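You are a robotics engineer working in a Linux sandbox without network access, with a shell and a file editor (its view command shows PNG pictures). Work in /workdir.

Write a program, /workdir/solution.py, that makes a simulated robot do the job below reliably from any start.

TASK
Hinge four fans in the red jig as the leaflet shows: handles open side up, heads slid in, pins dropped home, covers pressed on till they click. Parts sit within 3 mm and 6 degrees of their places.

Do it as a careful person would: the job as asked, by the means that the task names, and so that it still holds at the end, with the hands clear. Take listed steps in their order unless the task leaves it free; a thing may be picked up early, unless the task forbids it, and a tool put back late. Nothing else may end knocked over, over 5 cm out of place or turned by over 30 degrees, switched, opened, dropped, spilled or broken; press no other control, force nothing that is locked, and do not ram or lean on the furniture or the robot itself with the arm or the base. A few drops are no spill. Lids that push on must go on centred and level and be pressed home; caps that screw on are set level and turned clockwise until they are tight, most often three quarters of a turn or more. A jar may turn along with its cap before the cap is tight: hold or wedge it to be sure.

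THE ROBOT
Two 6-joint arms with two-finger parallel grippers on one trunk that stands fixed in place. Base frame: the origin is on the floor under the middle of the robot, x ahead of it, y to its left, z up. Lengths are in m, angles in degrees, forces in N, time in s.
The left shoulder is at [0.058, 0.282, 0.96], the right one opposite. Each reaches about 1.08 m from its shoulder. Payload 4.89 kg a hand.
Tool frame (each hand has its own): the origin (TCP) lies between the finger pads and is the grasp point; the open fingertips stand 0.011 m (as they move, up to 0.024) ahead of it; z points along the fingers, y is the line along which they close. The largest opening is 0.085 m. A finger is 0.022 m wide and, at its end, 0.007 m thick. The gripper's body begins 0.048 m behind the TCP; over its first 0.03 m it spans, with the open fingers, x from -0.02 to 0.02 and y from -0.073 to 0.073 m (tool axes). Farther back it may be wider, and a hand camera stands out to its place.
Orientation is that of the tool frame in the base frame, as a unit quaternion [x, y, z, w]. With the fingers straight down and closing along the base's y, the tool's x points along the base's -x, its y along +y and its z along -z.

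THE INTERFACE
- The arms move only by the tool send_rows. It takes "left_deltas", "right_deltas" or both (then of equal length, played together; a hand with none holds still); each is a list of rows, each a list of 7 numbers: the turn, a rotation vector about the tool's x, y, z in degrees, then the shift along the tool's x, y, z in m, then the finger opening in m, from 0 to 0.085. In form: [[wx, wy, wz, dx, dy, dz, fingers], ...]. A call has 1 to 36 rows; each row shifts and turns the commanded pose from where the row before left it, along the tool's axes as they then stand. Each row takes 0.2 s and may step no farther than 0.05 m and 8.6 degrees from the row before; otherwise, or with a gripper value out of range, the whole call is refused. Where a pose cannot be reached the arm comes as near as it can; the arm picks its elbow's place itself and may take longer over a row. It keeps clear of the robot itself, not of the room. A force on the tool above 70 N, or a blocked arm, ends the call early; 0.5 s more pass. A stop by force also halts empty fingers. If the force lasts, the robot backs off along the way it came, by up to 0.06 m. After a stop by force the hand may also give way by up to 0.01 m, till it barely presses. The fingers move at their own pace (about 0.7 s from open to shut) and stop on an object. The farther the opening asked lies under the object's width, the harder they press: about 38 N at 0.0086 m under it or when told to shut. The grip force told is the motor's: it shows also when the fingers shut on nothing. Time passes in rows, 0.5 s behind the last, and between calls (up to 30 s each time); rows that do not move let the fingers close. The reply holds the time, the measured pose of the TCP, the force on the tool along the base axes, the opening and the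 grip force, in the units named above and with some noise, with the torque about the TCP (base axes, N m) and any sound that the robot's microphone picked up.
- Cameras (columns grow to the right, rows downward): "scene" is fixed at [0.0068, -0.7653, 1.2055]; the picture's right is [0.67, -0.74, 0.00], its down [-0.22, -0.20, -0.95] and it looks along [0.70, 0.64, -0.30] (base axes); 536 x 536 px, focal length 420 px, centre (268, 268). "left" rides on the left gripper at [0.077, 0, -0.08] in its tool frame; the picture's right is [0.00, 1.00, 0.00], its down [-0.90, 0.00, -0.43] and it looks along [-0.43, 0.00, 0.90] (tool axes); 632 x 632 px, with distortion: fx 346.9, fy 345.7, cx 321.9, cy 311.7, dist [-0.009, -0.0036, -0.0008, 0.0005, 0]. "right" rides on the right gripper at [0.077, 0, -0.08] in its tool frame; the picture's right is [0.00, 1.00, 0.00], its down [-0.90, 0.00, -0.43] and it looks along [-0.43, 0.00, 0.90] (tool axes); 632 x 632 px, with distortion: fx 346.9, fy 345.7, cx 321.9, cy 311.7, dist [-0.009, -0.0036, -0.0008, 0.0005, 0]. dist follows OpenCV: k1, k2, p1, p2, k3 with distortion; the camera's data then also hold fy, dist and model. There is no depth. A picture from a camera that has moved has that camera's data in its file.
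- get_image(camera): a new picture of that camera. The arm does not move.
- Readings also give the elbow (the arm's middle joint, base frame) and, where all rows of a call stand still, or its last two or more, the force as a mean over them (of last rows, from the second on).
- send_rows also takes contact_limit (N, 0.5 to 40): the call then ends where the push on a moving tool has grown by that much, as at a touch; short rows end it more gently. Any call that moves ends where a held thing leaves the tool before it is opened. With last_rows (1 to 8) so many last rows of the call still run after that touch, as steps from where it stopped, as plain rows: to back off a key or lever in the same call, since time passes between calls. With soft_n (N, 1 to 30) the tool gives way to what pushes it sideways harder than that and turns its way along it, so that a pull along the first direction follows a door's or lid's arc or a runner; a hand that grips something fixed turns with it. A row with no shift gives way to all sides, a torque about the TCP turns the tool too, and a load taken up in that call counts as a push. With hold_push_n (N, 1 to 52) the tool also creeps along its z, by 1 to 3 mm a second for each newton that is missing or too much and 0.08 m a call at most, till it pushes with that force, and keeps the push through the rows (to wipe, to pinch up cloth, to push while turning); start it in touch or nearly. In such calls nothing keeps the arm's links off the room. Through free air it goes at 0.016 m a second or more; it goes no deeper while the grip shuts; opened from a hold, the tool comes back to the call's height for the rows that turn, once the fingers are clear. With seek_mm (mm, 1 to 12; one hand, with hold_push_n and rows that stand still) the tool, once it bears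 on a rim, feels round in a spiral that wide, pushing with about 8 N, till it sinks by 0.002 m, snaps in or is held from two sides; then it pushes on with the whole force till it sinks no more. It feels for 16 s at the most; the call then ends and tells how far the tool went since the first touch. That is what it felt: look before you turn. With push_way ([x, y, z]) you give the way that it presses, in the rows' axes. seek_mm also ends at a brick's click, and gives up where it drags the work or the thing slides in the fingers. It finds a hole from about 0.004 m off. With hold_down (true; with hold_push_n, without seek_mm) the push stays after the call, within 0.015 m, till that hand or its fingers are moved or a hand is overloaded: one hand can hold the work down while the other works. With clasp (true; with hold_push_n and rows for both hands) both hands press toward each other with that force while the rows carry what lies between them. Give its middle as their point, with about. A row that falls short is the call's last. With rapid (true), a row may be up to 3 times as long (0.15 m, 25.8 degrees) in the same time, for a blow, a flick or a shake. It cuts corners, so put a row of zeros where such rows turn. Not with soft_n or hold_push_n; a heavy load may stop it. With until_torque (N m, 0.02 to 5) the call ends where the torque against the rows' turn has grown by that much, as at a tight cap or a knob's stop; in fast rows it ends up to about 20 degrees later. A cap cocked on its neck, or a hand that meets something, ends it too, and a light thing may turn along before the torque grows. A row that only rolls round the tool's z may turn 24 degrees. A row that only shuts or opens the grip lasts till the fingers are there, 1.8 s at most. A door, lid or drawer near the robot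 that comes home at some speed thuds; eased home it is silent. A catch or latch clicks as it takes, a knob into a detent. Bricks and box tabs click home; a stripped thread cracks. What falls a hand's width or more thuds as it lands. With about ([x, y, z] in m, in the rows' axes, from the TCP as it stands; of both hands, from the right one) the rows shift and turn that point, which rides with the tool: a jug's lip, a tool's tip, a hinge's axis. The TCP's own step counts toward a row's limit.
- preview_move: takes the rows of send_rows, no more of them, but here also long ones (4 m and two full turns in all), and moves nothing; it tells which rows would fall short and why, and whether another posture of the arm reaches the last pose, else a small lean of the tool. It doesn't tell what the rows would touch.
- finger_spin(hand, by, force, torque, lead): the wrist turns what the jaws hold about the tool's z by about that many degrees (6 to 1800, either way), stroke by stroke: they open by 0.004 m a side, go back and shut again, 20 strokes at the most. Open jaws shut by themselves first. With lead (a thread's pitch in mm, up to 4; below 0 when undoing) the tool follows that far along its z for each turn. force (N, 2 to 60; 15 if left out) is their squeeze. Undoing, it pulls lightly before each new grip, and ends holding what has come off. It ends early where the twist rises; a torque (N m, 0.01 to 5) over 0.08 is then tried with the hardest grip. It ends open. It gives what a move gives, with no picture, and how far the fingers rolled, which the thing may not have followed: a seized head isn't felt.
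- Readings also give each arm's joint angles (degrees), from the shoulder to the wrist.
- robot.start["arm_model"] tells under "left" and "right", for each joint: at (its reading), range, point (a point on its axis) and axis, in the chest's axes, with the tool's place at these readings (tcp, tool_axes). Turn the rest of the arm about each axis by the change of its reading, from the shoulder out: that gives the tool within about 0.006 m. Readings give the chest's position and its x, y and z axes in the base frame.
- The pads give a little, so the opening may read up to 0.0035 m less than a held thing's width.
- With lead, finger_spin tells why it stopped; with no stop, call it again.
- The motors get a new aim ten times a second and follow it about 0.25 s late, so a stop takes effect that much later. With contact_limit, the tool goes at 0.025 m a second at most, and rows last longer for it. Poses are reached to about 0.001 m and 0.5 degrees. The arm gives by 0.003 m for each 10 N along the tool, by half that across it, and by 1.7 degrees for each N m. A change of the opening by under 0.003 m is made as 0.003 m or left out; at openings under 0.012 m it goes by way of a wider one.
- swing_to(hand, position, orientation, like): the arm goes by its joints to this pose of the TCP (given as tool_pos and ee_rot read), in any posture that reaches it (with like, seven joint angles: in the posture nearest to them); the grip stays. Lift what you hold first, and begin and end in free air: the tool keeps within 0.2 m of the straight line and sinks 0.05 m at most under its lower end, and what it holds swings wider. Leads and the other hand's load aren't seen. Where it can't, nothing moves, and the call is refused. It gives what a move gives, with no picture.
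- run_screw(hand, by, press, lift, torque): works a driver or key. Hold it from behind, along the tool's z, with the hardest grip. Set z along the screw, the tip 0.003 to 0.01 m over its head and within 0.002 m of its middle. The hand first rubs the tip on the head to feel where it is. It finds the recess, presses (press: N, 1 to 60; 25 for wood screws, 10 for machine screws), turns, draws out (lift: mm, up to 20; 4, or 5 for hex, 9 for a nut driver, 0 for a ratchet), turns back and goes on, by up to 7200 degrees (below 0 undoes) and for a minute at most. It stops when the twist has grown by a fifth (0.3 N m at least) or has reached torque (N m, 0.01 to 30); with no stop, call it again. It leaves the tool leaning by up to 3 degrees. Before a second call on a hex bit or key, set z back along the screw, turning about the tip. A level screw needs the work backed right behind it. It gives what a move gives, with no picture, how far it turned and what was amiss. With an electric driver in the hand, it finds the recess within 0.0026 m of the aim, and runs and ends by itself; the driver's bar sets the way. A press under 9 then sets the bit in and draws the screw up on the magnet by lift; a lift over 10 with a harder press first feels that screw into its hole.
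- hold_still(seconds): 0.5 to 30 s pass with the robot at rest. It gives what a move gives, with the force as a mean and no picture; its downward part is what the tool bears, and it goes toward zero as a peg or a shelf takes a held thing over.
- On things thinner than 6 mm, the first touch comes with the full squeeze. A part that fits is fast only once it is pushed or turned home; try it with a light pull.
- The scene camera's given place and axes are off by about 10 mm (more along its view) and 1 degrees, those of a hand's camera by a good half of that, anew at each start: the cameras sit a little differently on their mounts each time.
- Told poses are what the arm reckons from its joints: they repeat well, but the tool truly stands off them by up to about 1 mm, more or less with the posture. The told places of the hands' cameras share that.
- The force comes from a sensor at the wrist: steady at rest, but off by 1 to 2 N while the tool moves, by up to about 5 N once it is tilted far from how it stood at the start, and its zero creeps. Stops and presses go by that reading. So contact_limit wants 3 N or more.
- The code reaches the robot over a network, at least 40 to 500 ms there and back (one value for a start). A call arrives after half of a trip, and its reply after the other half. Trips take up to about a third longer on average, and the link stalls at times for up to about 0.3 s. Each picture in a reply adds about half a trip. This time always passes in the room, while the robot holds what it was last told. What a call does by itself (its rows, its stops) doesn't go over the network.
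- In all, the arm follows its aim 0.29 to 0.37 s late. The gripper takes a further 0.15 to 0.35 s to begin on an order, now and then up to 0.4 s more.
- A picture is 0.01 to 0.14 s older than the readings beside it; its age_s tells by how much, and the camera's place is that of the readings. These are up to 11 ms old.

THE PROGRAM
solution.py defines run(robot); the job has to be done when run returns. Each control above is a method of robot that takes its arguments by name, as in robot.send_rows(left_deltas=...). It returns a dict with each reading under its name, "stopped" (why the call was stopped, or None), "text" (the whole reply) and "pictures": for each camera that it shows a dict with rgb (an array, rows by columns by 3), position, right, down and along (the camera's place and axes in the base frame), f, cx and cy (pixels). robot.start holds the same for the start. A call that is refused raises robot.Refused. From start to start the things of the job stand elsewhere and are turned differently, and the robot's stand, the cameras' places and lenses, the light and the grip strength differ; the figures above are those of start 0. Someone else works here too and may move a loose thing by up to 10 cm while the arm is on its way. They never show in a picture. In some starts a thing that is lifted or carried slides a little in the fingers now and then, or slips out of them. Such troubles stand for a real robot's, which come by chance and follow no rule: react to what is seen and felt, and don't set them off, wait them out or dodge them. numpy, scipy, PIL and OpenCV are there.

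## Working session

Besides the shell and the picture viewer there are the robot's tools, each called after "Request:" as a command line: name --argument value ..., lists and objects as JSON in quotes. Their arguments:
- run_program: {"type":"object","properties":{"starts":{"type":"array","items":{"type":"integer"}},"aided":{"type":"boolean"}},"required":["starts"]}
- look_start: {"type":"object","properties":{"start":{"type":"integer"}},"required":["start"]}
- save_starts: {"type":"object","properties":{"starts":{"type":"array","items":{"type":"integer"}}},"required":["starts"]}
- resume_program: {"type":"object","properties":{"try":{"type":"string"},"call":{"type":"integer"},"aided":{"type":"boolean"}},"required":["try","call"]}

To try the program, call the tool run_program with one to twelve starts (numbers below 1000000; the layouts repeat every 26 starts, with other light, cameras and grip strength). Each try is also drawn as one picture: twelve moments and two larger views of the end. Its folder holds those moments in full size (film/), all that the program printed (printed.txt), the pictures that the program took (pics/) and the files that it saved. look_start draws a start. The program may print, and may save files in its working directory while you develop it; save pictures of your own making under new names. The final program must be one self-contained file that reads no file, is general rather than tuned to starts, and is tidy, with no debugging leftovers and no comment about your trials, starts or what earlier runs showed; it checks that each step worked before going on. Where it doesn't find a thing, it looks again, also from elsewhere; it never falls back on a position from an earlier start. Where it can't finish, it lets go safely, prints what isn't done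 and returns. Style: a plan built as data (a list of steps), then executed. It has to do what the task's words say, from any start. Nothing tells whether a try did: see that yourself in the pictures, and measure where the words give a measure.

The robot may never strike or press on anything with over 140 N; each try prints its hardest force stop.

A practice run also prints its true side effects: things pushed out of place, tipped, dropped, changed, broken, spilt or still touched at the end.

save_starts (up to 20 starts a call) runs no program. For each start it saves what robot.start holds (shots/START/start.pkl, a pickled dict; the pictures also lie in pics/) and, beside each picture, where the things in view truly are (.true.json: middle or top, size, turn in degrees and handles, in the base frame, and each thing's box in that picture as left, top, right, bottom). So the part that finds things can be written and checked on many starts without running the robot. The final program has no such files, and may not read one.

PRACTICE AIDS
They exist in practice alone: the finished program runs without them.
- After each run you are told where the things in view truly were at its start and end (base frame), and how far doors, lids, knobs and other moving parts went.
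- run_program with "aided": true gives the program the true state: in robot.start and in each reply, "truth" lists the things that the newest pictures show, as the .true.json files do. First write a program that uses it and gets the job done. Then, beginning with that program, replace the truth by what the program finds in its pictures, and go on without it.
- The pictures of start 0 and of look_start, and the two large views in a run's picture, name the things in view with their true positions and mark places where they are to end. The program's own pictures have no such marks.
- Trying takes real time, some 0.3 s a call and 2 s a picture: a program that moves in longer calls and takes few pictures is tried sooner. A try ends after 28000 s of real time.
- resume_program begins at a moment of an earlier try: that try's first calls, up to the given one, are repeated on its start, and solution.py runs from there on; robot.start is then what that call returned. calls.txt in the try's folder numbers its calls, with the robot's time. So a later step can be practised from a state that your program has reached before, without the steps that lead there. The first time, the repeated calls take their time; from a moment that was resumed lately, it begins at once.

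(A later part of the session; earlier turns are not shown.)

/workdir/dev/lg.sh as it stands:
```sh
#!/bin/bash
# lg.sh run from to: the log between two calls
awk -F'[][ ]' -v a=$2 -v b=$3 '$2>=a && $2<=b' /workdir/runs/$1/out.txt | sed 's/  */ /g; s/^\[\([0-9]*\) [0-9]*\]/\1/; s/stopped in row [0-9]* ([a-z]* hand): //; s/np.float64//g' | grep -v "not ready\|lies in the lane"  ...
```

```bash
cd /workdir; cat src/e_parts.py; cat src/dev_common.py src/dev_drop.py
```

```text
# ---------------------------------------------------------------------------- the parts

PLAY = 10.0     # the fingers open this much wider than a part

Leg = namedtuple('Leg', 'offset force short')       # of the way into a seat: how hard, and how short it may stop
Start = namedtuple('Start', 'pose play dislike')    # a part is gripped as if it lay in this pose


@dataclass(eq=False)
class Hold:
    """The tool's pose in the frame of a part, and the part's width between the pads."""
    pose: np.ndarray
    width: float
    dislike: float = 0.0
    shallow: bool = False

    @property
    def tips(self):
        """The corners of the fingertips in the tool frame."""
        return np.array([(x, y, fingertip(self.width)) for x in (-PAD, PAD) for y in (-self.width / 2, self.width / 2)])

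    def balls(self, play=0.0, back=0.0):
        """Balls in the part's frame that fill the hand, opened by the play and drawn back."""
        balls = hand_balls(self.width + play)
        return np.c_[apply(self.pose @ shift(z=-back), balls[:, :3]), balls[:, 3]]

    @cached_property
    def sweep(self):
        """The same as the hand comes in and shuts."""
        return np.vstack([self.balls(), self.balls(PLAY), self.balls(PLAY, 25)])


def holds(places, width, depths, tilts):
    """Grips from above across the y axis of each place, with the pads' lowest corner at each depth under it."""
    found = []
    for place, (rank, depth), tilt, flip in product(places, enumerate(depths), sorted(set(tilts)), (0, 180)):
        sine, cosine = abs(np.sin(np.radians(tilt))), np.cos(np.radians(tilt))
        inset = min(PAD, depth / max(2 * sine, 1e-6))
        tips = shift(np.sign(tilt) * (inset - PAD), 0, (depth - inset * sine) / cosine - fingertip(width))
        pose = place @ pointing(0, tilt) @ tips @ turn(Z, flip)
        found.append(Hold(pose, width, 3 * rank + (place[0, 3] / 28) ** 2, depth < 3))
    return found


def both_ways(*angles):
    return [sign * angle for angle in angles for sign in (1, -1)]


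def bar(x, y, start, end, radius):
    """Distance from a round-ended bar along x, below zero inside."""
    return np.hypot(x - np.clip(x, start, end), y) - radius


def lattice(shape, step):
    return np.vstack([box.lattice(step) for box in shape.solids])


class Part:
    """A part in the pose in which it was last seen. Each kind of part tells:

    marks, face, size, turns  light and dark marks on a level face, its middle and size, the turns to try
    supply, height, stand     where such parts are laid out (x, y, half sizes), how high, and on what
    distance, slack, good     from how far to look, how far a guess may be off, the score of a true fit
    cue, cell, outline        for one astray: the layer in which it stands out, how finely to look, its edges
    twins, perches            the turns that leave it looking alike, and how it may come to lie on a handle
    middle, rests, holds      its middle, how it lies on the bench (the usual way first), how it is gripped
    seat, spins, most_drop    its place on the handle, the turns that suit it, from how high it may fall in
    entry, legs, nudges       from where it goes in, along which way, and the shifts to try if it jams
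    tolerance                 how far off its seat it may then lie, along and about the axes
    """
    stand, perches, spins, most_drop, creep = (), (), (0,), 0.0, (3.0, 5.0)
    cue, cell, twins, seated_slack, shiny = 'pale', 2.5, grid(roll=(0, 180)), None, False
    nudges = (0, 0), (0, 0), (0, 0.8), (0, -0.8), (0.8, 0), (-0.8, 0)

    def __init__(self, pose):
        self.pose, self.lane = pose, None
        self.astray, self.lost, self.searches, self.drags = False, False, 0, 0

    def boxes(self, margin=0.0):
        return [box.moved(self.pose, margin) for box in self.shape.solids]

    @property
    def centre(self):
        return apply(self.pose, self.middle)

    @classmethod
    def fitted(cls, pose, views, screens=(), slack=None):
        """The fit from this pose or, if that is poor, from the likeliest one close by."""
        pivot = levelled(pose, cls.middle)
        found = fit(cls.shape, pose, views, slack or cls.slack, screens=screens, pivot=pivot)
        if found.score > cls.good:
            return found
        near = hunt(cls.shape, pose, views, pivot @ grid(span(4.5, 1.5), span(4.5, 1.5), yaw=span(6, 2)) @ inverse(pivot))
        again = fit(cls.shape, near, views, slack or cls.slack, screens=screens, pivot=pivot)
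        return again if again.merit > found.merit else found

    def refitted(self, views, screens, slack):
        return self.fitted(self.pose, views, screens, slack)

    @classmethod
    def stands(cls, parts):
        """Boxes round what the parts are laid out on."""
        return [box.moved(part.pose) for part in parts for box in cls.stand]

    @staticmethod
    def is_genuine(pose, views, seats):
        """Whether edges that fit this pose are truly those of such a part."""
        return True

    def slides(self, ways):
        """Along which of the ways the part follows a finger that bears on it."""
        return True

    def plainest(self, pose):
        """Of the poses that are the same for such a part, the one to go by."""
        return pose

    def starts(self):
        """Ways to come at the part, the plainest first."""
        return [Start(self.pose @ turn(Z, spin), play, abs(spin) / 50 + (play < PLAY))
                for play in (PLAY, 4.0) for spin in self.spins]

    def sits_in(self, seat):
        """Whether the part lies in the seat, if perhaps not yet pressed home."""
        face = shift(*self.face)
        return all(np.abs(twist(inverse(seat @ face) @ self.pose @ face)) < self.tolerance)

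    def detours(self, end):
        """Ways to the end over the jig, as lists of poses: lengthwise, so that a fall does not upset the part."""
        if abs(self.pose[1, 3] - end[1, 3]) < 70:
            return []
        quarter = 90 * np.sign(wrap(heading(self.pose) - heading(end)) or 1)
        return [[shift(y=y - end[1, 3]) @ end @ turn(Z, sign * quarter)
                 for y in (np.clip(self.pose[1, 3], -230, 230), end[1, 3])] for sign in (1, -1)]


class Handle(Part):
    name = 'handle'
    shape = outline = handle_shape()
    twins = np.array([turn(axis, 180) for axis in (NONE, X, Y, Z)])
    hull, middle = lattice(shape, 14), (0, 0, HANDLE_TOP / 2)
    face, size, turns = (0, 0, HANDLE_TOP), 62, range(0, 360, 5)
    supply, height = (80, 370, 230, 200), 0.0
    distance, slack, good = 320, (3, 3, 0.7, 0.3, 0.3, 4), 0.75
    rests = ORIGIN, shift(z=10.5) @ turn(X, 90)
    holds = (holds(grid((-24, 0, 22), z=[HANDLE_TOP - 8]), 21, (12, 5), both_ways(0, 12, 24, 33, 41, 48))
             + holds(grid((-24, 0, 22), z=[HANDLE_TOP / 2], roll=(90, -90)), HANDLE_TOP, (6, 1), both_ways(0, 20, 40))
             + holds(grid((-24, 0, 22), z=[8], roll=[180]), 21, [8], both_ways(0, 20, 40)))
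    seat, tolerance, entry = ORIGIN, (1.8, 1.8, 1.8, 2, 2, 2), shift(z=24)
    legs = Leg(shift(z=15), 10, 2), Leg(shift(z=-1), 10, 7.5)

    @staticmethod
    def marks(x, y):
        top, hole = bar(x, y, -46, 46, 10.5), bar(x, y, HINGE_X, HINGE_X, 3.9)
        return np.select([hole < 0, (np.abs(x + 18) < 33) & (np.abs(y) < 4.3), top < 0, top < 4], [-3, -1.2, 1, -0.4])

    def refitted(self, views, screens, slack):
        """One that is astray is taken to lie the other way up where the pictures clearly say so."""
        same = super().refitted(views, screens, slack)
        if not self.astray:
            return same
        over = self.fitted(self.pose @ about(self.middle, turn(X, 180)), views, screens, slack)
        return over if over.score > same.score - 0.03 and over.merit > same.merit + 12 * len(views) else same

    def starts(self):
        """Beyond the reach of a square grip the hand leans sideways, and the jaws roll the handle square."""
        point = np.add(self.middle, 4 * self.pose[2, :3])
        return super().starts() + [Start(self.pose @ about(point, turn(X, lean)), PLAY + 0.55 * abs(lean), (lean / 12) ** 2)
                                   for lean in both_ways(7, 13, 18, 23, 28, 33)]


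class Head(Part):
    name = 'head'
    shape = outline = head_shape()
    twins = np.array([spin @ flip for spin in grid(pitch=range(0, 360, 30)) for flip in Part.twins])
    hull, middle = lattice(shape, 14), (0, 0, 0)
    face, size, turns = LUG_HOLE, 22, range(0, 360, 15)
    supply, height = (20, -320, 170, 150), 32.0
    stand = [Box((-68, -50, -32), (60, 50, -26)), Box((-50, -4, -32), (-34, 13, -8))]
    distance, slack, good = 280, (3, 3, 1, 0.5, 2, 8), 0.6
    rests = shift(z=DRUM) @ turn(Y, -24.4), shift(z=27.5) @ turn(X, 90), shift(z=DRUM)
    holds = (holds(grid(pitch=range(-180, 180, 9)) @ shift(z=10), 55, (12, 3), [0])
             + holds(grid(pitch=(0, 45, 90, 135)) @ turn(X, 90) @ shift(z=21), 2 * DRUM, [8], both_ways(0, 25))
             + holds(grid(pitch=(0, 45, 90, 135)) @ turn(X, -90) @ shift(z=21), 2 * DRUM, [8], both_ways(0, 25)))
    seat, tolerance = shift(HINGE_X - LUG_HOLE[0], -LUG_HOLE[1], 19.3), (1.4, 1.4, 1.8, 4, 4, 4)
    entry = shift(24, 0, 20)
    legs = Leg(shift(24, 0, 12), 6, 2), Leg(shift(24, 0, 0.5), 6, 1.5), Leg(shift(-3, 0, 0.5), 5, 4.2)

    @staticmethod
    def marks(x, y):
        lug, hole = bar(x, y, 0, 12, 7.0), np.hypot(x, y)
        return np.select([hole < 2.2, hole < 3.4, lug < 0, (lug < 7) & (x < 6)], [-14, 0, 1, -0.25])

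    @classmethod
    def fitted(cls, pose, views, screens=(), slack=None):
        swung = hunt(cls.shape, pose, views, about(LUG_HOLE, grid(yaw=span(30, 1.5))))
        fits = [super(Head, cls).fitted(guess, views, screens, slack) for guess in (pose, swung)]
        return max(fits, key=lambda found: found.score)

    def detours(self, end):
        """Behind the handles, over the rails."""
        return [[shift(8, np.clip(self.pose[1, 3], -215, 215) - end[1, 3]) @ end, shift(8) @ end]]


class Pin(Part):
    name, shape, outline = 'pin', pin_shape('grey'), pin_shape('streak')
    cue, cell, shiny = 'steel', 1.25, True
    perches = [(shift(z=10), grid(z=np.arange(-10, 20))),
               (shift(2, 0, 2) @ turn(Y, 90), grid(span(1, 1), span(6, 1.5), np.arange(-10, 7, 2), span(45, 5)))]
    hull, middle = lattice(shape, 8), (0, 0, -PIN_LENGTH / 2)
    face, size, turns = NONE, 10, [0]
    supply, height = (-125, 0, 70, 200), 36.0
    stand = [Box((-21, -16, -36), (21, 16, -18))]
    distance, slack, good = 210, (2, 2, 0.7, 1, 1, 1), 0.45
    rests = shift(z=3.5) @ turn(Y, -87), shift(z=PIN_LENGTH)
    holds = (holds([shift(z=-1.25)], 7, (13.5, 6, 2), both_ways(0, 8, 16, 30))
             + holds([shift(z=-2.5) @ turn(Y, 90)], 7, (5, 1.8), (0, 15, 28, 40, 52))
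             + holds(grid(z=(-15.5, -25, -33), pitch=[90]), 4, [1.2], both_ways(0, 10))
             + holds(grid(y=(0, 5, -5, 9, -9), z=[-16], pitch=[90]) @ turn(Z, 90), PIN_LENGTH, [0.5], both_ways(0, 8)))
    seat, spins, most_drop = shift(HINGE_X, 0, HANDLE_TOP), sorted(range(-180, 180, 30), key=abs), 18.0
    entry, legs = shift(z=PIN_LENGTH + 7), (Leg(shift(z=PIN_LENGTH + 1.5), 6, 2), Leg(ORIGIN, 5, 2.5))
    nudges = (0, 0), (0, 0), (1.8, 0), (-1.8, 0), (3.6, 0), (-3.6, 0), (0, 1.8), (0, -1.8)
    tolerance, creep, forces, press_from = (2, 2, 20, 8, 8, 360), (0.1, 0.2), (8, 20), 22

    @staticmethod
    def marks(x, y):
        return np.select([np.hypot(x, y) < 3.3, np.hypot(x, y) < 4.5, np.hypot(x, y) < 9], [1, 0, -0.2])

    @classmethod
    def stands(cls, parts):
        """The block lies along the row of pins."""
        x, y, _ = max((a.centre - b.centre for a, b in product(parts, parts)), key=np.linalg.norm, default=Y)
        along = turn(Z, np.degrees(np.arctan2(y, x)))
        return [box.moved(shift(*part.pose[:3, 3]) @ along) for part in parts for box in cls.stand]

    @staticmethod
    def is_genuine(pose, views, seats):
        """Shadows, white rims and empty holes have such outlines too. A standing pin shows steel only on top."""
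        stands = pose[2, 2] > 0.8
        points = apply(pose, np.outer(np.linspace(-1, 2 - PIN_LENGTH, 1 if stands else 15), Z))
        steel = []
        for view in views:
            pixels = view.project(points[None])
            worth = sample(view.layer('steel'), pixels) * (stands | (sample(view.layer('red'), pixels) < 225))
            steel += list(worth[0, view.shows(points)])
        return sum(steel) > 0.3 * len(steel) and all(apart(pose, seat)[0] > 3.5 for seat in seats)

    def slides(self, ways):
        """Drawn sideways, it rolls out from under the finger."""
        return np.abs(unit(ways) @ unit(self.pose[:3, 2] * (1, 1, 0))) > 0.9

    def plainest(self, pose):
        """The pin is round, so its x axis is set upwards when it lies and ahead when it stands."""
        x, y, _ = pose[0 if abs(pose[2, 2]) > 0.9 else 2, :3]
        return pose @ turn(Z, np.degrees(np.arctan2(y, x)))

    @staticmethod
    def shows_flush(view, seat):
        """Whether the hole at the seat is filled by a pin's head, with nothing lying round it."""
        points = apply(seat, np.array([arc(NONE, radius, 36)[0] for radius in (0.8, 1.6, 2.4, 6.5)]))
        grey, shown = sample(view.layer('grey'), view.project(points)), view.shows(points)
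        if not shown[:-1].all():
            return False
        inside, round_it = grey[:-1], grey[-1, shown[-1]]
        white = np.median(round_it)
        return np.percentile(inside, 20) > 0.42 * white and round_it.min() > 0.7 * white

    def detours(self, end):
        """Along the front of the jig and up beside the lane, never over a handle's open slot."""
        beside = 0.0 if abs(end[1, 3]) < 90 else np.sign(end[1, 3]) * 172
        places = [(-85, self.pose[1, 3]), (-85, beside)] * int(self.pose[0, 3] < -66) + [(35, beside)]
        return [[shift(*np.subtract(place, end[:2, 3])) @ end for place in places]]


class Cover(Part):
    name = 'cover'
    shape = outline = cover_shape()
    perches = [(shift(z=2), grid(span(42, 3), span(12, 2), yaw=span(24, 3))),
               *[(shift(y=30) @ turn(Z, yaw), grid(span(42, 6), span(51, 3), yaw=span(15, 3))) for yaw in (60, 90, 120)]]
    hull, middle = lattice(shape, 14), (0, 0, -1.5)
    face, size, turns = NONE, 68, range(-90, 90, 5)
    supply, height = (-80, 330, 110, 180), 17.0
    stand = [Box((-48, -34, -17), (48, 34, -11)), Box((-48, -34, -17), (-28, 34, -3)), Box((28, -34, -17), (48, 34, -3))]
    distance, slack, good = 300, (3, 3, 0.7, 0.3, 0.3, 4), 0.75
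    rests = shift(z=6),
    holds = (holds(grid((-26, 0, 26)), 20.4, (8.5, 5, 2.3), both_ways(0, 10, 22, 35))
             + holds(grid((-26, 0, 26), z=[-3], roll=[180]), 20.4, (5, 2.3), both_ways(0, 10, 22)))
    seat, tolerance, most_drop = shift(z=HANDLE_TOP + 3), (2, 1.5, 4, 6, 4, 2), 9.0
    seated_slack, forces, press_from = (2, 2, 2, 2, 2, 3), (30, 50), 10
    entry, legs = shift(0, -24, 20), (Leg(shift(z=20), 6, 2), Leg(shift(z=9), 6, 2), Leg(ORIGIN, 4, 2.6))

    @staticmethod
    def marks(x, y):
        top = bar(x, y, -46, 46, 10.3)
        return np.select([top < 0, top < 2, top < 10], [1, 0, -1])

    @staticmethod
    def is_genuine(pose, views, seats):
        """A bare handle has the same outline, but its slot shows dark along the middle."""
        points = apply(pose, [[(x, y, -1.5) for x in both_ways(*range(20, 47, 3))] for y in (0, 6.5, -6.5)])
        ratios = []
        for view in views:
            middle, *sides = sample(view.layer('grey'), view.project(points)) + 1
            ratios += list((middle / np.max(sides, 0))[view.shows(points).all(0)])
        return len(ratios) > 0 and np.percentile(ratios, 25) > 0.78

    def sits_in(self, seat):
        """With its rib in the handle's slot it may lie well short of its place, and can be slid there."""
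        return super().sits_in(seat @ shift(np.clip((inverse(seat) @ self.pose)[0, 3], -30, 0)))

    def plainest(self, pose):
        return pose @ turn(Z, 180 * (pose[:3, 0] @ self.pose[:3, 0] < 0))


KINDS = Handle, Head, Pin, Cover




import pickle, builtins, time, traceback, functools
np.set_printoptions(precision=2, suppress=True, linewidth=200)
_log = open('out.txt', 'w'); _calls = [0]; _views = []; _fits = []; _searches = []
_t = [0]
def say(*a): builtins.print(f'[{_calls[0]} {_t[0]:.0f}]', *a, file=_log, flush=True)
_look = Arm.look
def _logged(self):
    v = _look(self); _calls[0] += 1; v.n = len(_views); v.meta = dict(told=v.told, arm=self.name, gap=self.width, focal=v.focal, centre=v.centre, lens=v.lens, mount=self.mount, mount_error=self.mount_error, call=_calls[0], origin=self.origin)
    _views.append(v.meta); return v
Arm.look = _logged
_read = Arm.read
def _read2(self, reply):
    _read(self, reply)
    if reply is not self.robot.start: _calls[0] += 1
    _t[0] = reply['t']
    h = [l for l in reply['text'].splitlines() if l.startswith('heard')]
    if reply['stopped'] or h: say('   ', self.name, 'STOP' if reply['stopped'] else '', (reply['stopped'] or '').replace('the force on the tool changed by as much as was asked; the commanded pose now lies on the row\'s line, as far along as the tool got','touch').replace('; the commanded pose is now the measured one',''), *h, 'at', self.pose[:3,3], 'F', self.force, 'w', round(self.width,1))
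Arm.read = _read2
_fit = fit
def _name(shape): return next((k.name for k in KINDS if k.shape is shape), 'jig')
def fit(shape, pose, views, *a, **k):
    f = _fit(shape, pose, views, *a, **k)
    if len(views) == 1 and hasattr(views[0], 'n'): _fits.append((views[0].n, _name(shape), f.pose, f.score, f.count))
    return f
def _wrap(cls, name, show):
    old = getattr(cls, name)
    @functools.wraps(old)
    def new(*a, **k):
        pre = show(a, None, None)
        r = old(*a, **k)
        show(a, r, pre if pre is not None else True)
        return r
    setattr(cls, name, new)
def _eul(p): return np.r_[p[:3,3], Rotation.from_matrix(p[:3,:3]).as_euler('xyz', degrees=True)].round(1)
def _s_see(a, r, pre):
    if pre is None: return a[1].pose
    f = _last[0]
    if len(a) == 3: say(f'  see {a[1].name} v{a[2].n}', _eul(a[1].pose), 'd', twist(inverse(pre) @ a[1].pose), 'sc', round(f.score, 2), f.count)
_last = [None]
def _hook_fitted(k):
    old = k.refitted
    def new(*a, **kw): _last[0] = old(*a, **kw); return _last[0]
    return new
_hooks = {k: _hook_fitted(k) for k in KINDS}
for _k in KINDS: _k.refitted = _hooks[_k]
def _s_lose(a, r, pre):
    if pre is None: say('  LOSE', a[1].name, a[1].lane, _eul(a[1].pose), a[2], _last[0] and (round(float(_last[0].score), 2), int(_last[0].count)))
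_find = find_stray
def find_stray(part, views, target, known, fixed, rng):
    r = _find(part, views, target, known, fixed, rng)
    _searches.append(dict(kind=part.name, pose=part.pose, target=target, first=views[0].n, last=views[-1].n + 1, found=r, parts=[(p.name, p.pose, p.lane) for p in known], fixed=[(b.low, b.high, b.pose, b.radius) for b in fixed]))
    say('  FOUND' if r is not None else '  no', part.name, f'v{views[0].n}-{views[-1].n}', target.round(), '' if r is None else _eul(part.plainest(r)))
    return r
def _s_load(a, r, pre):
    if pre is None: return a[1].hold.pose
    say(f'  load {a[1].load.name} v{a[2].n} d', twist(pre @ inverse(a[1].hold.pose)), 'sc', [round(float(f[3]), 2) for f in _fits[-2:]], 'w', round(a[1].width, 1))
def _s_grip(a, r, pre):
    t = a[1]
    if pre is None: say(f' grip {t.part.name} {t.arm.name} cost {t.cost:.1f} at', _eul(t.part.pose), 'start', round(t.start.dislike, 1), t.start.play, 'hold', t.part.holds.index(t.hold), round(t.hold.dislike, 1), 'lean', round(leaning(t.start.pose @ t.hold.pose)))
def _s_ease(a, r, pre):
    if pre is not None: say('  ease left', round(r, 2), twist(inverse(a[2]) @ a[1].load.pose)[:3], 'F', a[1].force)
def _s_press(a, r, pre):
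    if pre is not None: say('  press', a[2], 'N: height over seat', np.round(r[1], 2))
def _s_end(a, r, pre):
    if pre is not None and (r is None or r.sort): say('  END', r and (['seat', 'spot', 'meeting'][r.sort], round(r.cost, 1)), r and _eul(r.pose))
def _s_survey(a, r, pre):
    if pre is not None: say('survey', a[1].name, [tuple(np.round(_eul(p.pose)[[0,1,2,5]]).astype(int).tolist()) for p in a[0].loose(a[1])])
def _s_search(a, r, pre):
    if pre is None: say('SEARCH', a[1].name, _eul(a[1].pose), 'from v', len(_views))
def _s_named(name):
    def show(a, r, pre):
        if pre is None: say(' ', name.upper())
    return show
for _c, _n, _f in ((Job,'see',_s_see),(Job,'measure_load',_s_load),(Job,'grip',_s_grip),(Job,'ease',_s_ease),(Job,'press',_s_press),(Ways,'best_end',_s_end),(Job,'survey',_s_survey),(Job,'search',_s_search),(Job,'lose',_s_lose)): _wrap(_c, _n, _f)
for _n in ('put_down', 'hand_over'):
    if hasattr(Job, _n): _wrap(Job, _n, _s_named(_n))
_bd = best_drag
def best_drag(*a):
    t = time.process_time(); r = _bd(*a); say('  DRAG plan', r and (r[0].name, _eul(r[1] @ DOWN), r[2].round()), round(time.process_time() - t, 1)); return r
def _step(name):
    f = getattr(Job, name)
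    @functools.wraps(f)
    def g(job, *a):
        say('STEP', name, *[getattr(x, 'name', x) for x in a]); _jobs[:] = [job]
        try: return f(job, *a)
        except Trouble as e: say('TROUBLE', e); raise
    setattr(Job, name, g)
_jobs = []
for _n in {s[0].__name__ for s in PLAN}: _step(_n)
PLAN, LOOKING, MOUNTING = ([(getattr(Job, s[0].__name__),) + tuple(s[1:]) for s in p] for p in (PLAN, LOOKING, MOUNTING))
_run = run
def run(robot):
    try: _run(robot)
    except Exception: say(traceback.format_exc()); raise
    finally:
        for a in _jobs[0].arms: say(a.name, 'jig', twist(inverse(a.origin)), 'mount', twist(a.mount_error))
        say('RESULT', sum(s in _jobs[0].done for s in PLAN), 'of', len(PLAN))
        pickle.dump(dict(views=_views, fits=_fits, searches=_searches), open('views.pkl', 'wb'))


class _Dropper:
    def __init__(self, arm, robot, rng, todo): self.arm, self.robot, self.rng, self.todo = arm, robot, rng, todo
    def __getattr__(self, name): return getattr(self.robot, name)
    def send_rows(self, **k):
        arm, key = self.arm, self.arm.name + '_deltas'
        rows = k[key]
        if arm.load is not None and 'contact_limit' not in k and arm.has_grip() and rows[0][6] * 1000 < arm.hold.width - 4:
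            if arm.load not in self.todo:
                total = dict(handle=36, head=24, pin=20, cover=36)[arm.load.name]
                self.todo[arm.load] = int(self.rng.integers(1, total)) if self.rng.random() < _DROPS[arm.load.name] else 1e9
            moving = [i for i, r in enumerate(rows) if np.abs(r[3:6]).max() > 0.004]
            left = self.todo[arm.load]
            if left < len(moving):
                self.todo[arm.load] = 1e9
                i = max(moving[left] - 1, 0); gap = rows[0][6]
                rows = (rows + [[0.0] * 6 + [gap]] * 4)[:min(i + 4, 36)]
                rows = rows[:i] + [r[:6] + [float(arm.width + 3.5) / 1000] for r in rows[i:]]
                self.robot.send_rows(**{key: rows}); _calls[0] += 1
                reply = self.robot.send_rows(**{key: [[0.0] * 6 + [gap]] * 3})
                say('EMULATED DROP', arm.load.name)
                return dict(reply, stopped='the held thing left the tool')
            self.todo[arm.load] -= len(moving)
        return self.robot.send_rows(**k)
_init = Job.__init__
def _init2(self, robot):
    _init(self, robot)
    rng, todo = np.random.default_rng(int(np.asarray(robot.start['pictures']['scene']['rgb']).astype(np.int64).sum()) + _SALT), {}
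    for arm in self.arms: arm.robot = _Dropper(arm, robot, rng, todo)
Job.__init__ = _init2
```

```bash
cd /workdir; cat src/d_arm.py; ls runs | tail; W=220 N=60 dev/lg.sh 028_start11 295 345
```

```text
# ---------------------------------------------------------------------------- the arms

UPPER_ARM, FOREARM, SIDEWAYS, WRIST, HAND = 425.0, 392.0, 134.0, 100.0, 242.0
LINK_RADII = np.repeat([68.0, 52.0, 46.0], [10, 4, 4])      # at the points from the elbow to the wrist
FULL_STRETCH = 809.0      # shoulder to wrist, short of a straight elbow
OPEN, PAD = 85.0, 11.0    # the widest opening, and half the width of a finger
BENCH = 760.0             # about the height of the bench; the jig then tells it exactly
ROOM = 12.0               # kept free round the arm and its load on the way
UNSEEN = Box((BENCH_EDGE, -2000, 0), (1500, 2000, 70))      # holds the parts, wherever they may lie

Posture = namedtuple('Posture', 'spare stretch links')


def hand_balls(gap):
    """Balls (x, y, z, radius) that fill the gripper, its camera and its flange, in the tool frame."""
    inner, tip = gap / 2, fingertip(gap)
    finger = [(x, inner + out, tip - 1, 1) for x in (-10, 10) for out in (1, 6)]
    finger += [(x, inner + 3.5, tip - 3.5, 3.5) for x in (-7.5, -2.5, 2.5, 7.5)]
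    finger += [(x, inner + 6, tip - back, 6) for x in (-6, 6) for back in (12, 22, 32)]
    finger += [(x, inner + out, tip - back, 9) for x in (-5, 5) for out, back in ((10, 42), (24, 51))]
    finger += [(x, inner + 7, tip - 45, 7) for x in (-13, 13)]
    finger += [(0, 0.5 * inner + 36, tip - 64, 14), (0, 55, -78, 17), (0, 20, -72, 22)]
    body = [(0, 0, z, 42) for z in range(-95, -245, -28)]
    body += [(x, 0, z, 21) for x, z in ((79, -90), (84, -100), (65, -107), (48, -113))] + [(-40, 0, -98, 26)]
    return np.array(finger + [(x, -y, z, r) for x, y, z, r in finger] + body, float)


def hand_boxes(gap):
    """Boxes round the same."""
    return finger_boxes(gap) + [Box((-42, -42, -245), (42, 42, -63), radius=42),
                                Box((30, -22, -134), (105, 22, -69)), Box((-66, -26, -124), (-30, 26, -72))]


class Arm:
    """One arm: where it can go, how it gets there, what it holds and what it last felt."""

    def __init__(self, robot, name):
        self.robot, self.name, self.side = robot, name, 1 if name == 'left' else -1
        self.origin = ORIGIN
        self.base = 1000 * np.add(robot.start['chest position'], robot.start['arm_model'][name]['point'][0])
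        self.home = shift(*self.base + (420, 0, 170)) @ pointing()
        self.heard = ''
        self.read(robot.start)
        self.aim, self.gap = self.pose, min(self.width, OPEN)
        self.mount, self.mount_error = None, ORIGIN
        self.load, self.hold, self.taken_at = None, None, None
        self.reckon_from(shift(z=BENCH))

    def reckon_from(self, origin):
        """From now on give all poses in the frame of this one."""
        back = inverse(origin)
        self.origin, self.home, self.pose, self.aim = (back @ p for p in (self.origin, self.home, self.pose, self.aim))
        self.base = apply(back, self.base)

    def placed(self, position, rotation):
        return self.origin @ frame(1000 * np.array(position), rotation.as_rotvec(degrees=True))

    def read(self, reply):
        own = {key[len(self.name) + 1:]: value for key, value in reply.items() if key.startswith(self.name)}
        self.pose = self.placed(own['tool_pos'], Rotation.from_quat(own['ee_rot']))
        self.width, self.force, self.stopped = 1000 * own['grip_width'], np.array(own['ft_force']), reply['stopped']
        self.heard += ' '.join(line for line in reply['text'].splitlines() if line.startswith('heard'))

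    def posture(self, poses):
        """For a stack of tool poses: the reach to spare (below zero: none), the stretch, points along the links."""
        z = poses[:, :3, 2]
        centre = poses[:, :3, 3] - HAND * z - self.base
        radius = np.sqrt(np.maximum(centre[:, 0] ** 2 + centre[:, 1] ** 2 - SIDEWAYS ** 2, 1.0))
        azimuth = np.arctan2(centre[:, 1], centre[:, 0]) + self.side * np.arctan2(SIDEWAYS, radius)
        left = np.stack([-np.sin(azimuth), np.cos(azimuth), 0 * azimuth], 1)
        link = unit(np.cross(z, left))
        inner = centre - WRIST * link
        outer = inner + self.side * SIDEWAYS * left
        stretch = np.linalg.norm(outer, axis=1)
        share = np.minimum((stretch ** 2 + UPPER_ARM ** 2 - FOREARM ** 2) / (2 * stretch), UPPER_ARM)[:, None]
        elbow = unit(outer) * share + np.cross(unit(outer), left) * np.sqrt(UPPER_ARM ** 2 - share ** 2)
        roll = np.degrees(np.arccos(np.clip(-(poses[:, :3, 0] * link).sum(1), -1, 1)))
        bend = np.degrees(np.arccos(np.minimum(np.abs((z * left).sum(1)), 1)))
        spare = np.min([FULL_STRETCH - stretch, stretch - 250, 5 * (171 - roll), 5 * (bend - 22)], 0)
        links = ((elbow, outer, 9), (outer + self.side * 15 * left, inner, 5), (inner, centre, 4))
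        points = np.stack([a + k * (b - a) for a, b, count in links for k in np.linspace(0, 1, count)], 1)
        return Posture(spare, stretch, self.base + points)

    def clearance(self, poses, balls, obstacles):
        """For each pose, the least distance of the links and of the hand's balls from the obstacles."""
        links = self.posture(poses).links
        sizes = np.r_[balls[:, 3], LINK_RADII]
        return room_round(np.concatenate([apply(poses, balls[:, :3]), links], 1), sizes, obstacles)

    def boxes(self):
        """The hand and the links as they now stand, for the other arm to keep clear of."""
        points = self.posture(self.aim[None]).links[0]
        cubes = [Box(point - 0.85 * radius, point + 0.85 * radius) for point, radius in zip(points, LINK_RADII)]
        return cubes + [box.moved(self.aim) for box in hand_boxes(self.width)]

    def load_points(self):
        return apply(inverse(self.hold.pose), self.load.hull)

    def bulk(self):
        """The hand's balls together with its load."""
        if self.load is None:
            return np.vstack([hand_balls(self.gap), hand_balls(self.width)])
        return np.vstack([hand_balls(self.width), np.pad(self.load_points(), ((0, 0), (0, 1)))])

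    def has_grip(self):
        """Whether the fingers are stopped by something short of the opening asked."""
        return self.width > self.gap + 2.5

    def between(self, a, b, step=40.0):
        """Poses on the straight way from a to b, with the hand rolling the way round that its joint allows."""
        ends = []
        for pose in (a, b):
            lean = unit(np.cross(-Z, pose[:3, 2])) * leaning(pose)
            out = pose[:3, 3] - HAND * pose[:3, 2] - self.base
            ahead = np.degrees(np.arctan2(out[1], out[0]) + self.side * SIDEWAYS / np.hypot(*out[:2]))
            ends.append(np.r_[pose[:3, 3], lean, ahead + wrap(heading(frame(NONE, -lean) @ pose @ DOWN) - ahead)])
        change = ends[1] - ends[0]
        count = int(max(np.linalg.norm(change[:3]) / step, np.linalg.norm(change[3:]) / 7.5)) + 1
        states = [ends[0] + change * (k + 1) / count for k in range(count)]
        return [frame(state[:3], state[3:6]) @ pointing(state[6]) for state in states]

    def drawn_in(self, poses, least=0.0):
        """A pose or a stack of them moved towards the arm's base: by least, and on until within reach."""
        stack = np.array(poses).reshape(-1, 4, 4)
        inward = unit((self.base - stack[:, :3, 3]) * (1, 1, 0))
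        stack[:, :3, 3] += least * inward
        for _ in range(5):
            stack[:, :3, 3] += np.maximum(self.posture(stack).stretch - FULL_STRETCH + 1, 0)[:, None] * inward
        return stack.reshape(np.shape(poses))

    def flight(self, marks, obstacles, ceiling):
        """A way through the marks that is raised just clear of what lies under it. None if there is none."""
        track = np.array(marks[:1] + [pose for a, b in zip(marks, marks[1:]) for pose in self.between(a, b, 20)])
        if self.load is None:
            obstacles = obstacles + [UNSEEN]
        else:
            track[1:-1, 2, 3] += ROOM + 1 - apply(track[1:-1], self.load_points())[..., 2].min(1)
        balls, heights = self.bulk(), np.full(len(track), np.inf)
        for rise in range(0, ceiling, 4):
            low = np.isinf(heights)
            if low.any():
                poses = self.drawn_in(shift(z=rise) @ track[low])
                heights[low] = np.where(self.clearance(poses, balls, obstacles) > ROOM, poses[:, 2, 3], np.inf)
        if np.isinf(heights).any():
            return None
        rows = np.arange(len(track))
        track[:, 2, 3] = (heights - 12 * np.maximum(np.abs(rows - rows[:, None]) - 1, 0)).max(1)
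        way = self.drawn_in(track)
        if self.posture(way).spare.min() < 0 or self.clearance(way, balls, obstacles).min() < ROOM - 3:
            return None
        if self.load is not None:
            fronts = apply(way, self.load_points())[..., 0].min(1)
            if fronts.min() < min(BENCH_EDGE + 15, fronts[0] - 5):
                return None
        return self.between(marks[0], way[0], 12) + list(way) + [way[-1]] + self.between(way[-1], marks[-1], 12)

    def route(self, goal, obstacles, detours=()):
        """A way to the goal: by one of the detours, straight, or swung in towards the arm's base."""
        swings = [[self.drawn_in(end, inward) for end in (self.aim, goal)] for inward in (45, 100, 200)]
        tries = product((110, 320), [*detours, [], *swings]) if self.posture(goal[None]).spare[0] > 0 else ()
        ways = (self.flight([self.aim, *marks, goal], obstacles, ceiling) for ceiling, marks in tries)
        return next(filter(None, ways), None)

    def play(self, poses, rest=0, **options):
        """Send the tool through the poses; False if the move was stopped on the way."""
        rows, aims = [], [self.aim]
        for pose in list(poses) + [poses[-1] if poses else self.aim] * rest:
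            for part in [pose] if sits(pose, aims[-1], 48, 8.4) else self.between(aims[-1], pose):
                step = twist(inverse(aims[-1]) @ part)
                rows.append([*map(float, step[3:]), *map(float, step[:3] / 1000), self.gap / 1000])
                aims.append(part)
        for first in range(0, len(rows), 36):
            self.read(self.robot.send_rows(**{self.name + '_deltas': rows[first:first + 36]}, **options))
            if self.stopped:
                self.aim = self.pose
                return False
        # The rows are steps, so the aim kept here is drawn to where the tool has come to rest.
        lag = twist(inverse(aims[-1]) @ self.pose)
        share = 0.0 if not rest else 1.0 if np.linalg.norm(lag[:3]) > 1.5 else 0.4
        self.aim = aims[-1] @ frame(share * lag[:3], share * lag[3:])
        return True

    def slide(self, goal, step=20.0, rest=0, **options):
        return self.play(self.between(self.aim, goal, step), rest, **options)

    def set_fingers(self, gap):
        self.gap = float(np.clip(gap, 0, OPEN))
        return self.play([], rest=3)

    def travel(self, goal, obstacles, detours=()):
        """Go to the goal through free air."""
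        way = self.route(goal, obstacles, detours)
        if way is None:
            raise Trouble(f'the {self.name} arm finds no free way')
        arrived = self.play(way, rest=2)
        if arrived and 1.5 < apart(self.pose, goal)[0] < 12:
            arrived = self.slide(goal, rest=2)
        if not arrived or apart(self.pose, goal)[0] > 4:
            raise Trouble(f'the {self.name} arm was held up: {self.stopped}')

    def look(self):
        view = View(self.robot.get_image(camera=self.name)['pictures'][self.name], self)
        self.pose = view.tool
        return view

    def viewpoint(self, target, distance, yaw=0.0, tilt=0.0):
        """The tool pose within reach from which the camera best looks at the target."""
        turned = pointing(yaw, tilt)
        camera = turned @ self.mount
        return self.drawn_in(shift(*(target - distance * camera[:3, 2] - camera[:3, 3])) @ turned)


027_start14
027_start15
027_start2
027_start22
027_start23
027_start25
028_start10
028_start11
028_start12
028_start9
298 FOUND pin v86-90 [ 38. -15. 15.] [ 24.9 1.1 9.2 0. -87.5 -179.1]
298 grip pin right cost 20.8 at [ 24.9 1.1 9.2 0. -87.5 -179.1] start 0.0 10.0 hold 99 0.0 lean 8
300 see pin v91 [ 24.9 0.7 9.1 -0.1 -87.6 -179.1] d [-0.07 0.4 -0.04 -0.13 -0.1 -0. ] sc 0.96 24
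303 right STOP touch at [ 7.92 -2.63 31.16] F [ 0.2 -0.2 -0.6] w 42.5
306 LOSE pin None [ 24.9 0.7 9.1 -0.1 -87.6 -179.1] did not come between the fingers (0.96, 24)
306 TROUBLE the pin did not come between the fingers
306 STEP mount pin -45.0
306 SEARCH pin [ 24.9 0.7 9.1 -0.1 -87.6 -179.1] from v 92
316 FOUND pin v92-96 [ 9. 1. 15.] [ 18.5 1.6 9. 0. -87.6 -179.7]
316 grip pin right cost 20.9 at [ 18.5 1.6 9. 0. -87.6 -179.7] start 0.0 10.0 hold 99 0.0 lean 8
318 see pin v97 [ 19. 1.2 9. 0.1 -87.6 -179.7] d [ 0.02 0.35 0.49 0.1 0.06 -0. ] sc 1.0 27
321 right STOP touch at [ 2.12 -2.45 31.26] F [ 0.3 -0.6 0.3] w 42.5
322 right STOP the held thing left the tool at [ 2.73 -2.35 35.16] F [-0.8 -0.7 0.8] w 23.1
324 LOSE pin None [ 19. 1.2 9. 0.1 -87.6 -179.7] did not come between the fingers (1.0, 27)
324 TROUBLE the pin did not come between the fingers
324 STEP mount pin -45.0
324 SEARCH pin [ 19. 1.2 9. 0.1 -87.6 -179.7] from v 98
334 FOUND pin v98-102 [ 3. 1. 15.] [ 12.9 1.8 9. 0. -87.6 -179.6]
334 grip pin right cost 20.8 at [ 12.9 1.8 9. 0. -87.6 -179.6] start 0.0 10.0 hold 99 0.0 lean 8
336 see pin v103 [ 12.7 1.5 9. -0. -87.6 -179.6] d [ 0.02 0.33 -0.22 -0.07 -0.06 -0. ] sc 0.93 29
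339 right STOP touch at [-4.38 -1.97 31.37] F [ 0.5 -0.9 -0.1] w 42.2
342 LOSE pin None [ 12.7 1.5 9. -0. -87.6 -179.6] did not come between the fingers (0.93, 29)
342 TROUBLE the pin did not come between the fingers
342 STEP mount pin -45.0
342 SEARCH pin [ 12.7 1.5 9. -0. -87.6 -179.6] from v 104
```

```bash
cd /workdir; W=220 N=22 dev/lg.sh 028_start9 385 430; W=220 N=30 dev/lg.sh 028_start11 450 490; cat src/b_shapes.py | sed -n 75,213p
```

```text
389 FOUND pin v115-119 [ 1. -172. 15.] [ -24.4 -175. 9.6 -0. -87.1 173.8]
389 grip pin right cost 20.8 at [ -24.4 -175. 9.6 -0. -87.1 173.8] start 0.0 10.0 hold 103 0.0 lean 8
391 see pin v120 [ -24.1 -174.7 9.6 0.2 -87. 173.9] d [ 0.03 -0.26 0.22 0.28 0.08 0. ] sc 0.54 50
394 right STOP touch at [ -42.15 -187.88 31.02] F [0.3 0. 0.1] w 42.0
397 LOSE pin None [ -24.1 -174.7 9.6 0.2 -87. 173.9] did not come between the fingers (0.54, 50)
397 TROUBLE the pin did not come between the fingers
397 STEP mount pin -135.0
397 SEARCH pin [ -24.1 -174.7 9.6 0.2 -87. 173.9] from v 121
407 FOUND pin v121-125 [ -40. -173. 15.] [ -24.8 -174.8 8.7 -0. -87.8 174. ]
407 grip pin right cost 21.1 at [ -24.8 -174.8 8.7 -0. -87.8 174. ] start 0.0 10.0 hold 103 0.0 lean 8
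409 see pin v126 [ -24. -174.5 8.8 -0.1 -87.9 173.9] d [ 0.05 -0.38 0.7 -0.07 -0.05 -0. ] sc 0.54 50
412 right STOP touch at [ -41.95 -187.19 30.52] F [-0.7 0. -0.2] w 42.3
415 LOSE pin None [ -24. -174.5 8.8 -0.1 -87.9 173.9] did not come between the fingers (0.54, 50)
415 TROUBLE the pin did not come between the fingers
415 STEP mount pin -135.0
415 SEARCH pin [ -24. -174.5 8.8 -0.1 -87.9 173.9] from v 127
425 FOUND pin v127-131 [ -40. -173. 15.] [ -24.3 -174.8 8.6 -0. -87.9 174.2]
425 grip pin right cost 21.2 at [ -24.3 -174.8 8.6 -0. -87.9 174.2] start 0.0 10.0 hold 103 0.0 lean 8
427 see pin v132 [ -23.8 -174.8 8.5 -0.5 -88.2 174.2] d [-0.04 -0.05 0.53 -0.48 -0.21 -0. ] sc 0.56 50
430 right STOP touch at [ -41.75 -187.99 30.73] F [-0.2 0.5 0.1] w 41.7
450 LOSE pin None [-24.9 0.9 8.7 0.1 -87.9 177.9] did not come between the fingers (0.96, 28)
450 TROUBLE the pin did not come between the fingers
450 STEP press_home pin -45.0
450 STEP press_home pin -45.0
450 STEP press_home pin -45.0
450 STEP press_home pin -45.0
450 STEP press_home pin -45.0
450 STEP press_home pin -45.0
450 STEP press_home pin -45.0
450 STEP press_home pin -45.0
450 STEP press_home pin -45.0
450 STEP press_home pin -45.0
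450 STEP mount pin -135.0
450 SEARCH pin [-24.9 0.9 8.7 0.1 -87.9 177.9] from v 140
460 FOUND pin v140-144 [-41. 1. 15.] [-28.5 1.7 8.8 -0. -87.8 179.4]
460 grip pin right cost 20.9 at [-28.5 1.7 8.8 -0. -87.8 179.4] start 0.0 10.0 hold 99 0.0 lean 8
462 see pin v145 [-28.3 1.7 8.7 -0.4 -88.1 179.3] d [-0.11 0.05 0.27 -0.47 -0.38 -0. ] sc 0.79 43
465 right STOP the held thing left the tool at [-44.58 -1.79 34.62] F [ 1.1 -0.3 0.5] w 23.1
467 LOSE pin None [-28.3 1.7 8.7 -0.4 -88.1 179.3] did not come between the fingers (0.79, 43)
467 TROUBLE the pin did not come between the fingers
467 STEP mount pin -135.0
467 SEARCH pin [-28.3 1.7 8.7 -0.4 -88.1 179.3] from v 146
477 FOUND pin v146-150 [-44. 2. 15.] [-33.2 1.5 9.5 0. -87.2 177.4]
477 grip pin right cost 19.9 at [-33.2 1.5 9.5 0. -87.2 177.4] start 0.0 10.0 hold 85 0.0 lean 8
479 see pin v151 [-33.6 0.9 9.4 0. -87.3 177.3] d [-0.05 0.64 -0.37 -0.06 -0.06 -0. ] sc 0.62 50
484 load pin v152 d [ 1.13 -0.09 0.12 0.29 0.69 0. ] sc [0.88, 0.9] w 32.3
484 END ('spot', (17.9)) [-115. 98. 3.5 -0. -87. 60. ]
486 load pin v153 d [-0.33 0.08 0.03 -0.28 -0.31 -0. ] sc [1.0, 1.0] w 32.3
487 right STOP touch at [-111.86 116.58 26.56] F [ 1.1 -0.3 -0.7] w 32.3
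487 ease left 1.81 [ 1.81 0.37 -0.62] F [ 1.1 -0.3 -0.7]


LANES = (135.0, 45.0, -45.0, -135.0)     # pocket centres along the jig's y
PLATE = Box((-65.6, -184.5, 0), (143.4, 184.5, 6))
POCKET_FLOOR, WALL_TOP = 15.0, 28.0
HANDLE_TOP, HINGE_X = 39.3, 46.0         # the handle's top face and its pin hole
LUG_HOLE = np.array([-42.5, 4.6, 8.0])   # from the middle of the head's drum
DRUM = 28.0
PIN_LENGTH = 32.0
BOLTS = [Box((x - 6, y - 6, 6), (x + 6, y + 6, 8), radius=6) for x in (-40, 30) for y in (-90, 90)]


def jig_shape():
    """Origin on the bench under the middle of the pockets, x towards the rails."""
    walls = []
    for y in LANES:
        walls += [Box((-64, y + s * 11, 0), (57, y + s * 20, WALL_TOP)) for s in (1, -1)]
        walls += [Box((-64, y - 20, 0), (-57, y + 20, WALL_TOP)), Box((57, y - 20, 0), (61, y + 20, 22)),
                  Box((63, y + 23.5, 0), (142, y + 29.5, 16)), Box((63, y - 32.5, 0), (142, y - 38.5, 16))]
    jig = Shape('red', [PLATE] + walls, [wall.moved(ORIGIN, -0.6) for wall in walls])
    (near, right, _), (far, left, top) = PLATE.low, PLATE.high
    jig.line((near, right, top), (near, left, top), 30, X, -X, BACK)
    jig.line((far, right, top), (far, left, top), 30, -X, X, BACK)
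    for s in (1, -1):
        jig.line((near, s * left, top), (far, s * left, top), 20, -s * Y, s * Y, BACK)
    for y in LANES:
        for s in (1, -1):
            for offset, z, *looks in ((20, WALL_TOP, Z, s * Y, FRONT), (20, WALL_TOP, -s * Y, s * Y, BACK),
                                      (20, top, s * Y, s * Y, FRONT), (11, 26.5, Z, -s * Y, FRONT)):
                jig.line((-57, y + s * offset, z), (57, y + s * offset, z), 10, *looks)
            jig.line((57, y + s * 13, WALL_TOP), (57, y + s * 20, WALL_TOP), 2, -X)
            inner, outer = y - 4.5 + s * 28, y - 4.5 + s * 34
            for offset, z, *looks in ((outer, 16, Z, s * Y, FRONT), (outer, top, s * Y, s * Y, FRONT),
                                      (inner, 14.5, Z, -s * Y, FRONT), (inner, top, -s * Y, -s * Y, FRONT)):
                jig.line((63, offset, z), (142, offset, z), 6, *looks)
        for x, half, z, *looks in ((-64.1, 20, WALL_TOP, X), (-64.1, 20, top, -X, -X, FRONT),
                                   (-57, 10, 26.5, Z, X, FRONT), (61, 20, 22, -X), (61, 20, top, X, X, FRONT)):
            jig.line((x, y - half, z), (x, y + half, z), 6, *looks)
    return jig


def handle_shape():
    """Origin under its middle, x towards the fork, z to the open side."""
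    fork, floor, ceiling = 35.0, 11.1, 27.5
    handle = Shape('grey', [Box((-56.5, -10.5, 0), (56.5, 10.5, HANDLE_TOP), radius=10.5)],
                   [Box((-46, -10, 0.6), (fork - 0.5, 10, 38.7)), Box((fork, -7, 0.6), (53, 7, floor - 0.6)),
                    Box((fork, -7, ceiling + 0.6), (53, 7, 38.7))])
    for z, face in ((HANDLE_TOP, Z), (0.4, -Z)):
        points, along, out = stadium(56.4, 10.5, z)
        handle.rim(points, along, face, out)
    for z, face in ((floor, Z), (ceiling, -Z)):
        points, along, out = rounded((HINGE_X, 0, z), 10.5, 2, fork)
        handle.rim(points[::2], along[::2], face, out[::2])
    for x, heights, start in ((-46, np.linspace(4, 35, 6), 90), (46, (3, 8, 31, 36), -90)):
        for z in heights:
            points, _, out = arc((x, 0, z), 10.5, 31, start, start + 180)
            handle.add(points, NONE, -out, out, GRAZING, Z, NOT_END_ON)
    handle.add(*arc((HINGE_X, 0, HANDLE_TOP), 3.9, 16), Z, FRONT)
    for s in (1, -1):
        handle.rim(*straight((fork, s * 10.5, floor), (fork, s * 10.5, ceiling), 5), s * Y, X)
        handle.line((-50.9, s * 4.3, HANDLE_TOP), (15, s * 4.3, HANDLE_TOP), 12, s * Y, Z, FRONT)
    handle.line((-50.9, -3, HANDLE_TOP), (-50.9, 3, HANDLE_TOP), 4, -X, Z, FRONT)
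    handle.line((15, -3, HANDLE_TOP), (15, 3, HANDLE_TOP), 4, X, Z, FRONT)
    return handle


def head_shape():
    """Origin in the middle of the drum, which lies along y with the grille at +y; the lug points along -x."""
    x, y, z = LUG_HOLE
    drum = Box((-DRUM, -DRUM, -27.5), (DRUM, DRUM, 27.5), turn(X, 90), DRUM)
    head = Shape('grey', [drum, Box((-50.2, y - 7.6, -z), (-20, y + 7.6, z), radius=7.5)],
                 [Box((-19, -26, -19), (19, 26, 19), turn(Y, angle)) for angle in (0, 30, 60)]
                 + [Box((-47, y - 6, 0.5 - z), (-20, y + 6, z - 0.5))])
    for along_drum in np.linspace(-16, 16, 9):
        points, _, out = arc((0, along_drum, 0), DRUM + 0.2, 72, u=X, v=Z)
        head.add(points, NONE, -out, out, GRAZING, Y, NOT_END_ON)
    points, along, out = arc((0, 20.1, 0), DRUM + 0.2, 36, u=X, v=Z)
    head.add(points, along, -Y, out, (0.3, 2))
    for s, radius, end in ((1, 26.4, 27.6), (-1, 24.9, -26.9)):
        for rim, distance, limits in ((radius, end, (-0.7, -0.03)), (radius + 0.6, end - s, (0.1, 0.7)),
                                      (DRUM, s * 22.5, (0.7, 2)), (DRUM, s * 22.5, (-2, -0.7))):
            points, along, out = arc((0, distance, 0), rim, 36, u=X, v=Z)
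            if limits[0] > 0:
                head.add(points, along, -out, s * Y, limits, out, BACK)
            else:
                head.add(points, along, -s * Y, s * Y, limits, out, NOT_BACK)
    for s in (1, -1):
        head.add(*arc((x, y, s * z), 2.5, 14), s * Z, FRONT)
        points, along, out = (piece * (-1, 1, 1) for piece in rounded((-x, y, s * z), 7.6, 5, 31))
        head.rim(points, along, s * Z, out)
    return head


def cover_shape():
    """Origin in the middle of its top face; underneath it has a rib."""
    cover = Shape('grey', [Box((-56.5, -10.3, -3), (56.5, 10.3, 0), radius=10.3), Box((-15, -3.8, -6), (15, 3.8, -3))],
                  [Box((-50, -9, -2.2), (50, 9, -0.4))])
    for z, face in ((0.0, Z), (-2.6, -Z)):
        points, along, out = stadium(55.9, 10.2, z)
        cover.add(points, along, NONE, out, BACK, face, NOT_BACK)
    for s in (1, -1):
        for z, limits in ((-6, ALWAYS), (-3, FRONT)):
            cover.line((-14, s * 3.8, z), (14, s * 3.8, z), 7, NONE, s * Y, limits, -Z, FRONT)
            cover.line((s * 14.7, -3, z), (s * 14.7, 3, z), 2, NONE, s * X, limits, -Z, FRONT)
    return cover


def pin_shape(layer):
    """Origin in the middle of its head's top, the shank along -z. Being shiny, it has no bright side in grey."""
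    pin = Shape(layer, [Box((-3.5, -3.5, -2.5), (3.5, 3.5, 0), radius=3.5),
                        Box((-2, -2, -PIN_LENGTH), (2, 2, -2.5), radius=2)], [Box((-2.3, -2.3, -2), (2.3, 2.3, -0.5))])
    pale = layer != 'grey'
    points, along, out = arc((0, 0, -0.3), 3.3, 20)
    pin.add(points, along, -out * pale, Z, FRONT, out, BACK if pale else ALWAYS)
    pin.add(points, along, -Z * pale, Z, (-2, FRONT[0]), out, (0.4, 2))
    for radius, top, bottom, count in ((3.3, -0.7, -2.2, 6), (1.9, -5, -28, 12), (1.3, -30.9, -31.1, 2)):
        for z in np.linspace(top, bottom, count):
            points, _, out = arc((0, 0, z), radius, 63)
            pin.add(points, NONE, -out * pale, out, GRAZING, Z, NOT_END_ON)
    points, along, out = arc((0, 0, 0.5 - PIN_LENGTH), 0.9, 8)
    pin.add(points, along, Z * pale, out, (0.25, 2))
    return pin


JIG = jig_shape()
BENCH_EDGE = -175.0

# What stands about the jig and is to be left alone.
SURROUNDINGS = [
    Box((BENCH_EDGE, -2000, -40), (1500, 2000, 0)),                                 # the bench
    Box((-4, -182, 0), (8, 250, 305), shift(174, 0, 4) @ turn(Y, 30)),              # the leaflet
    Box((174, -178, 0), (370, 246, 9)),                                             # its foot
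    Box((-26, 564, 0), (46, 674, 165)), Box((-14, 577, 165), (34, 684, 278)),       # the spray bottle
    Box((305, 250, 0), (390, 450, 20)), Box((415, -600, 0), (600, 600, 270)),       # boxes and cartons
    Box((165, 520, 0), (370, 770, 65)),                                             # finished fans
    Box((250, -400, 0), (440, -170, 28)),                                           # the scale
]
```

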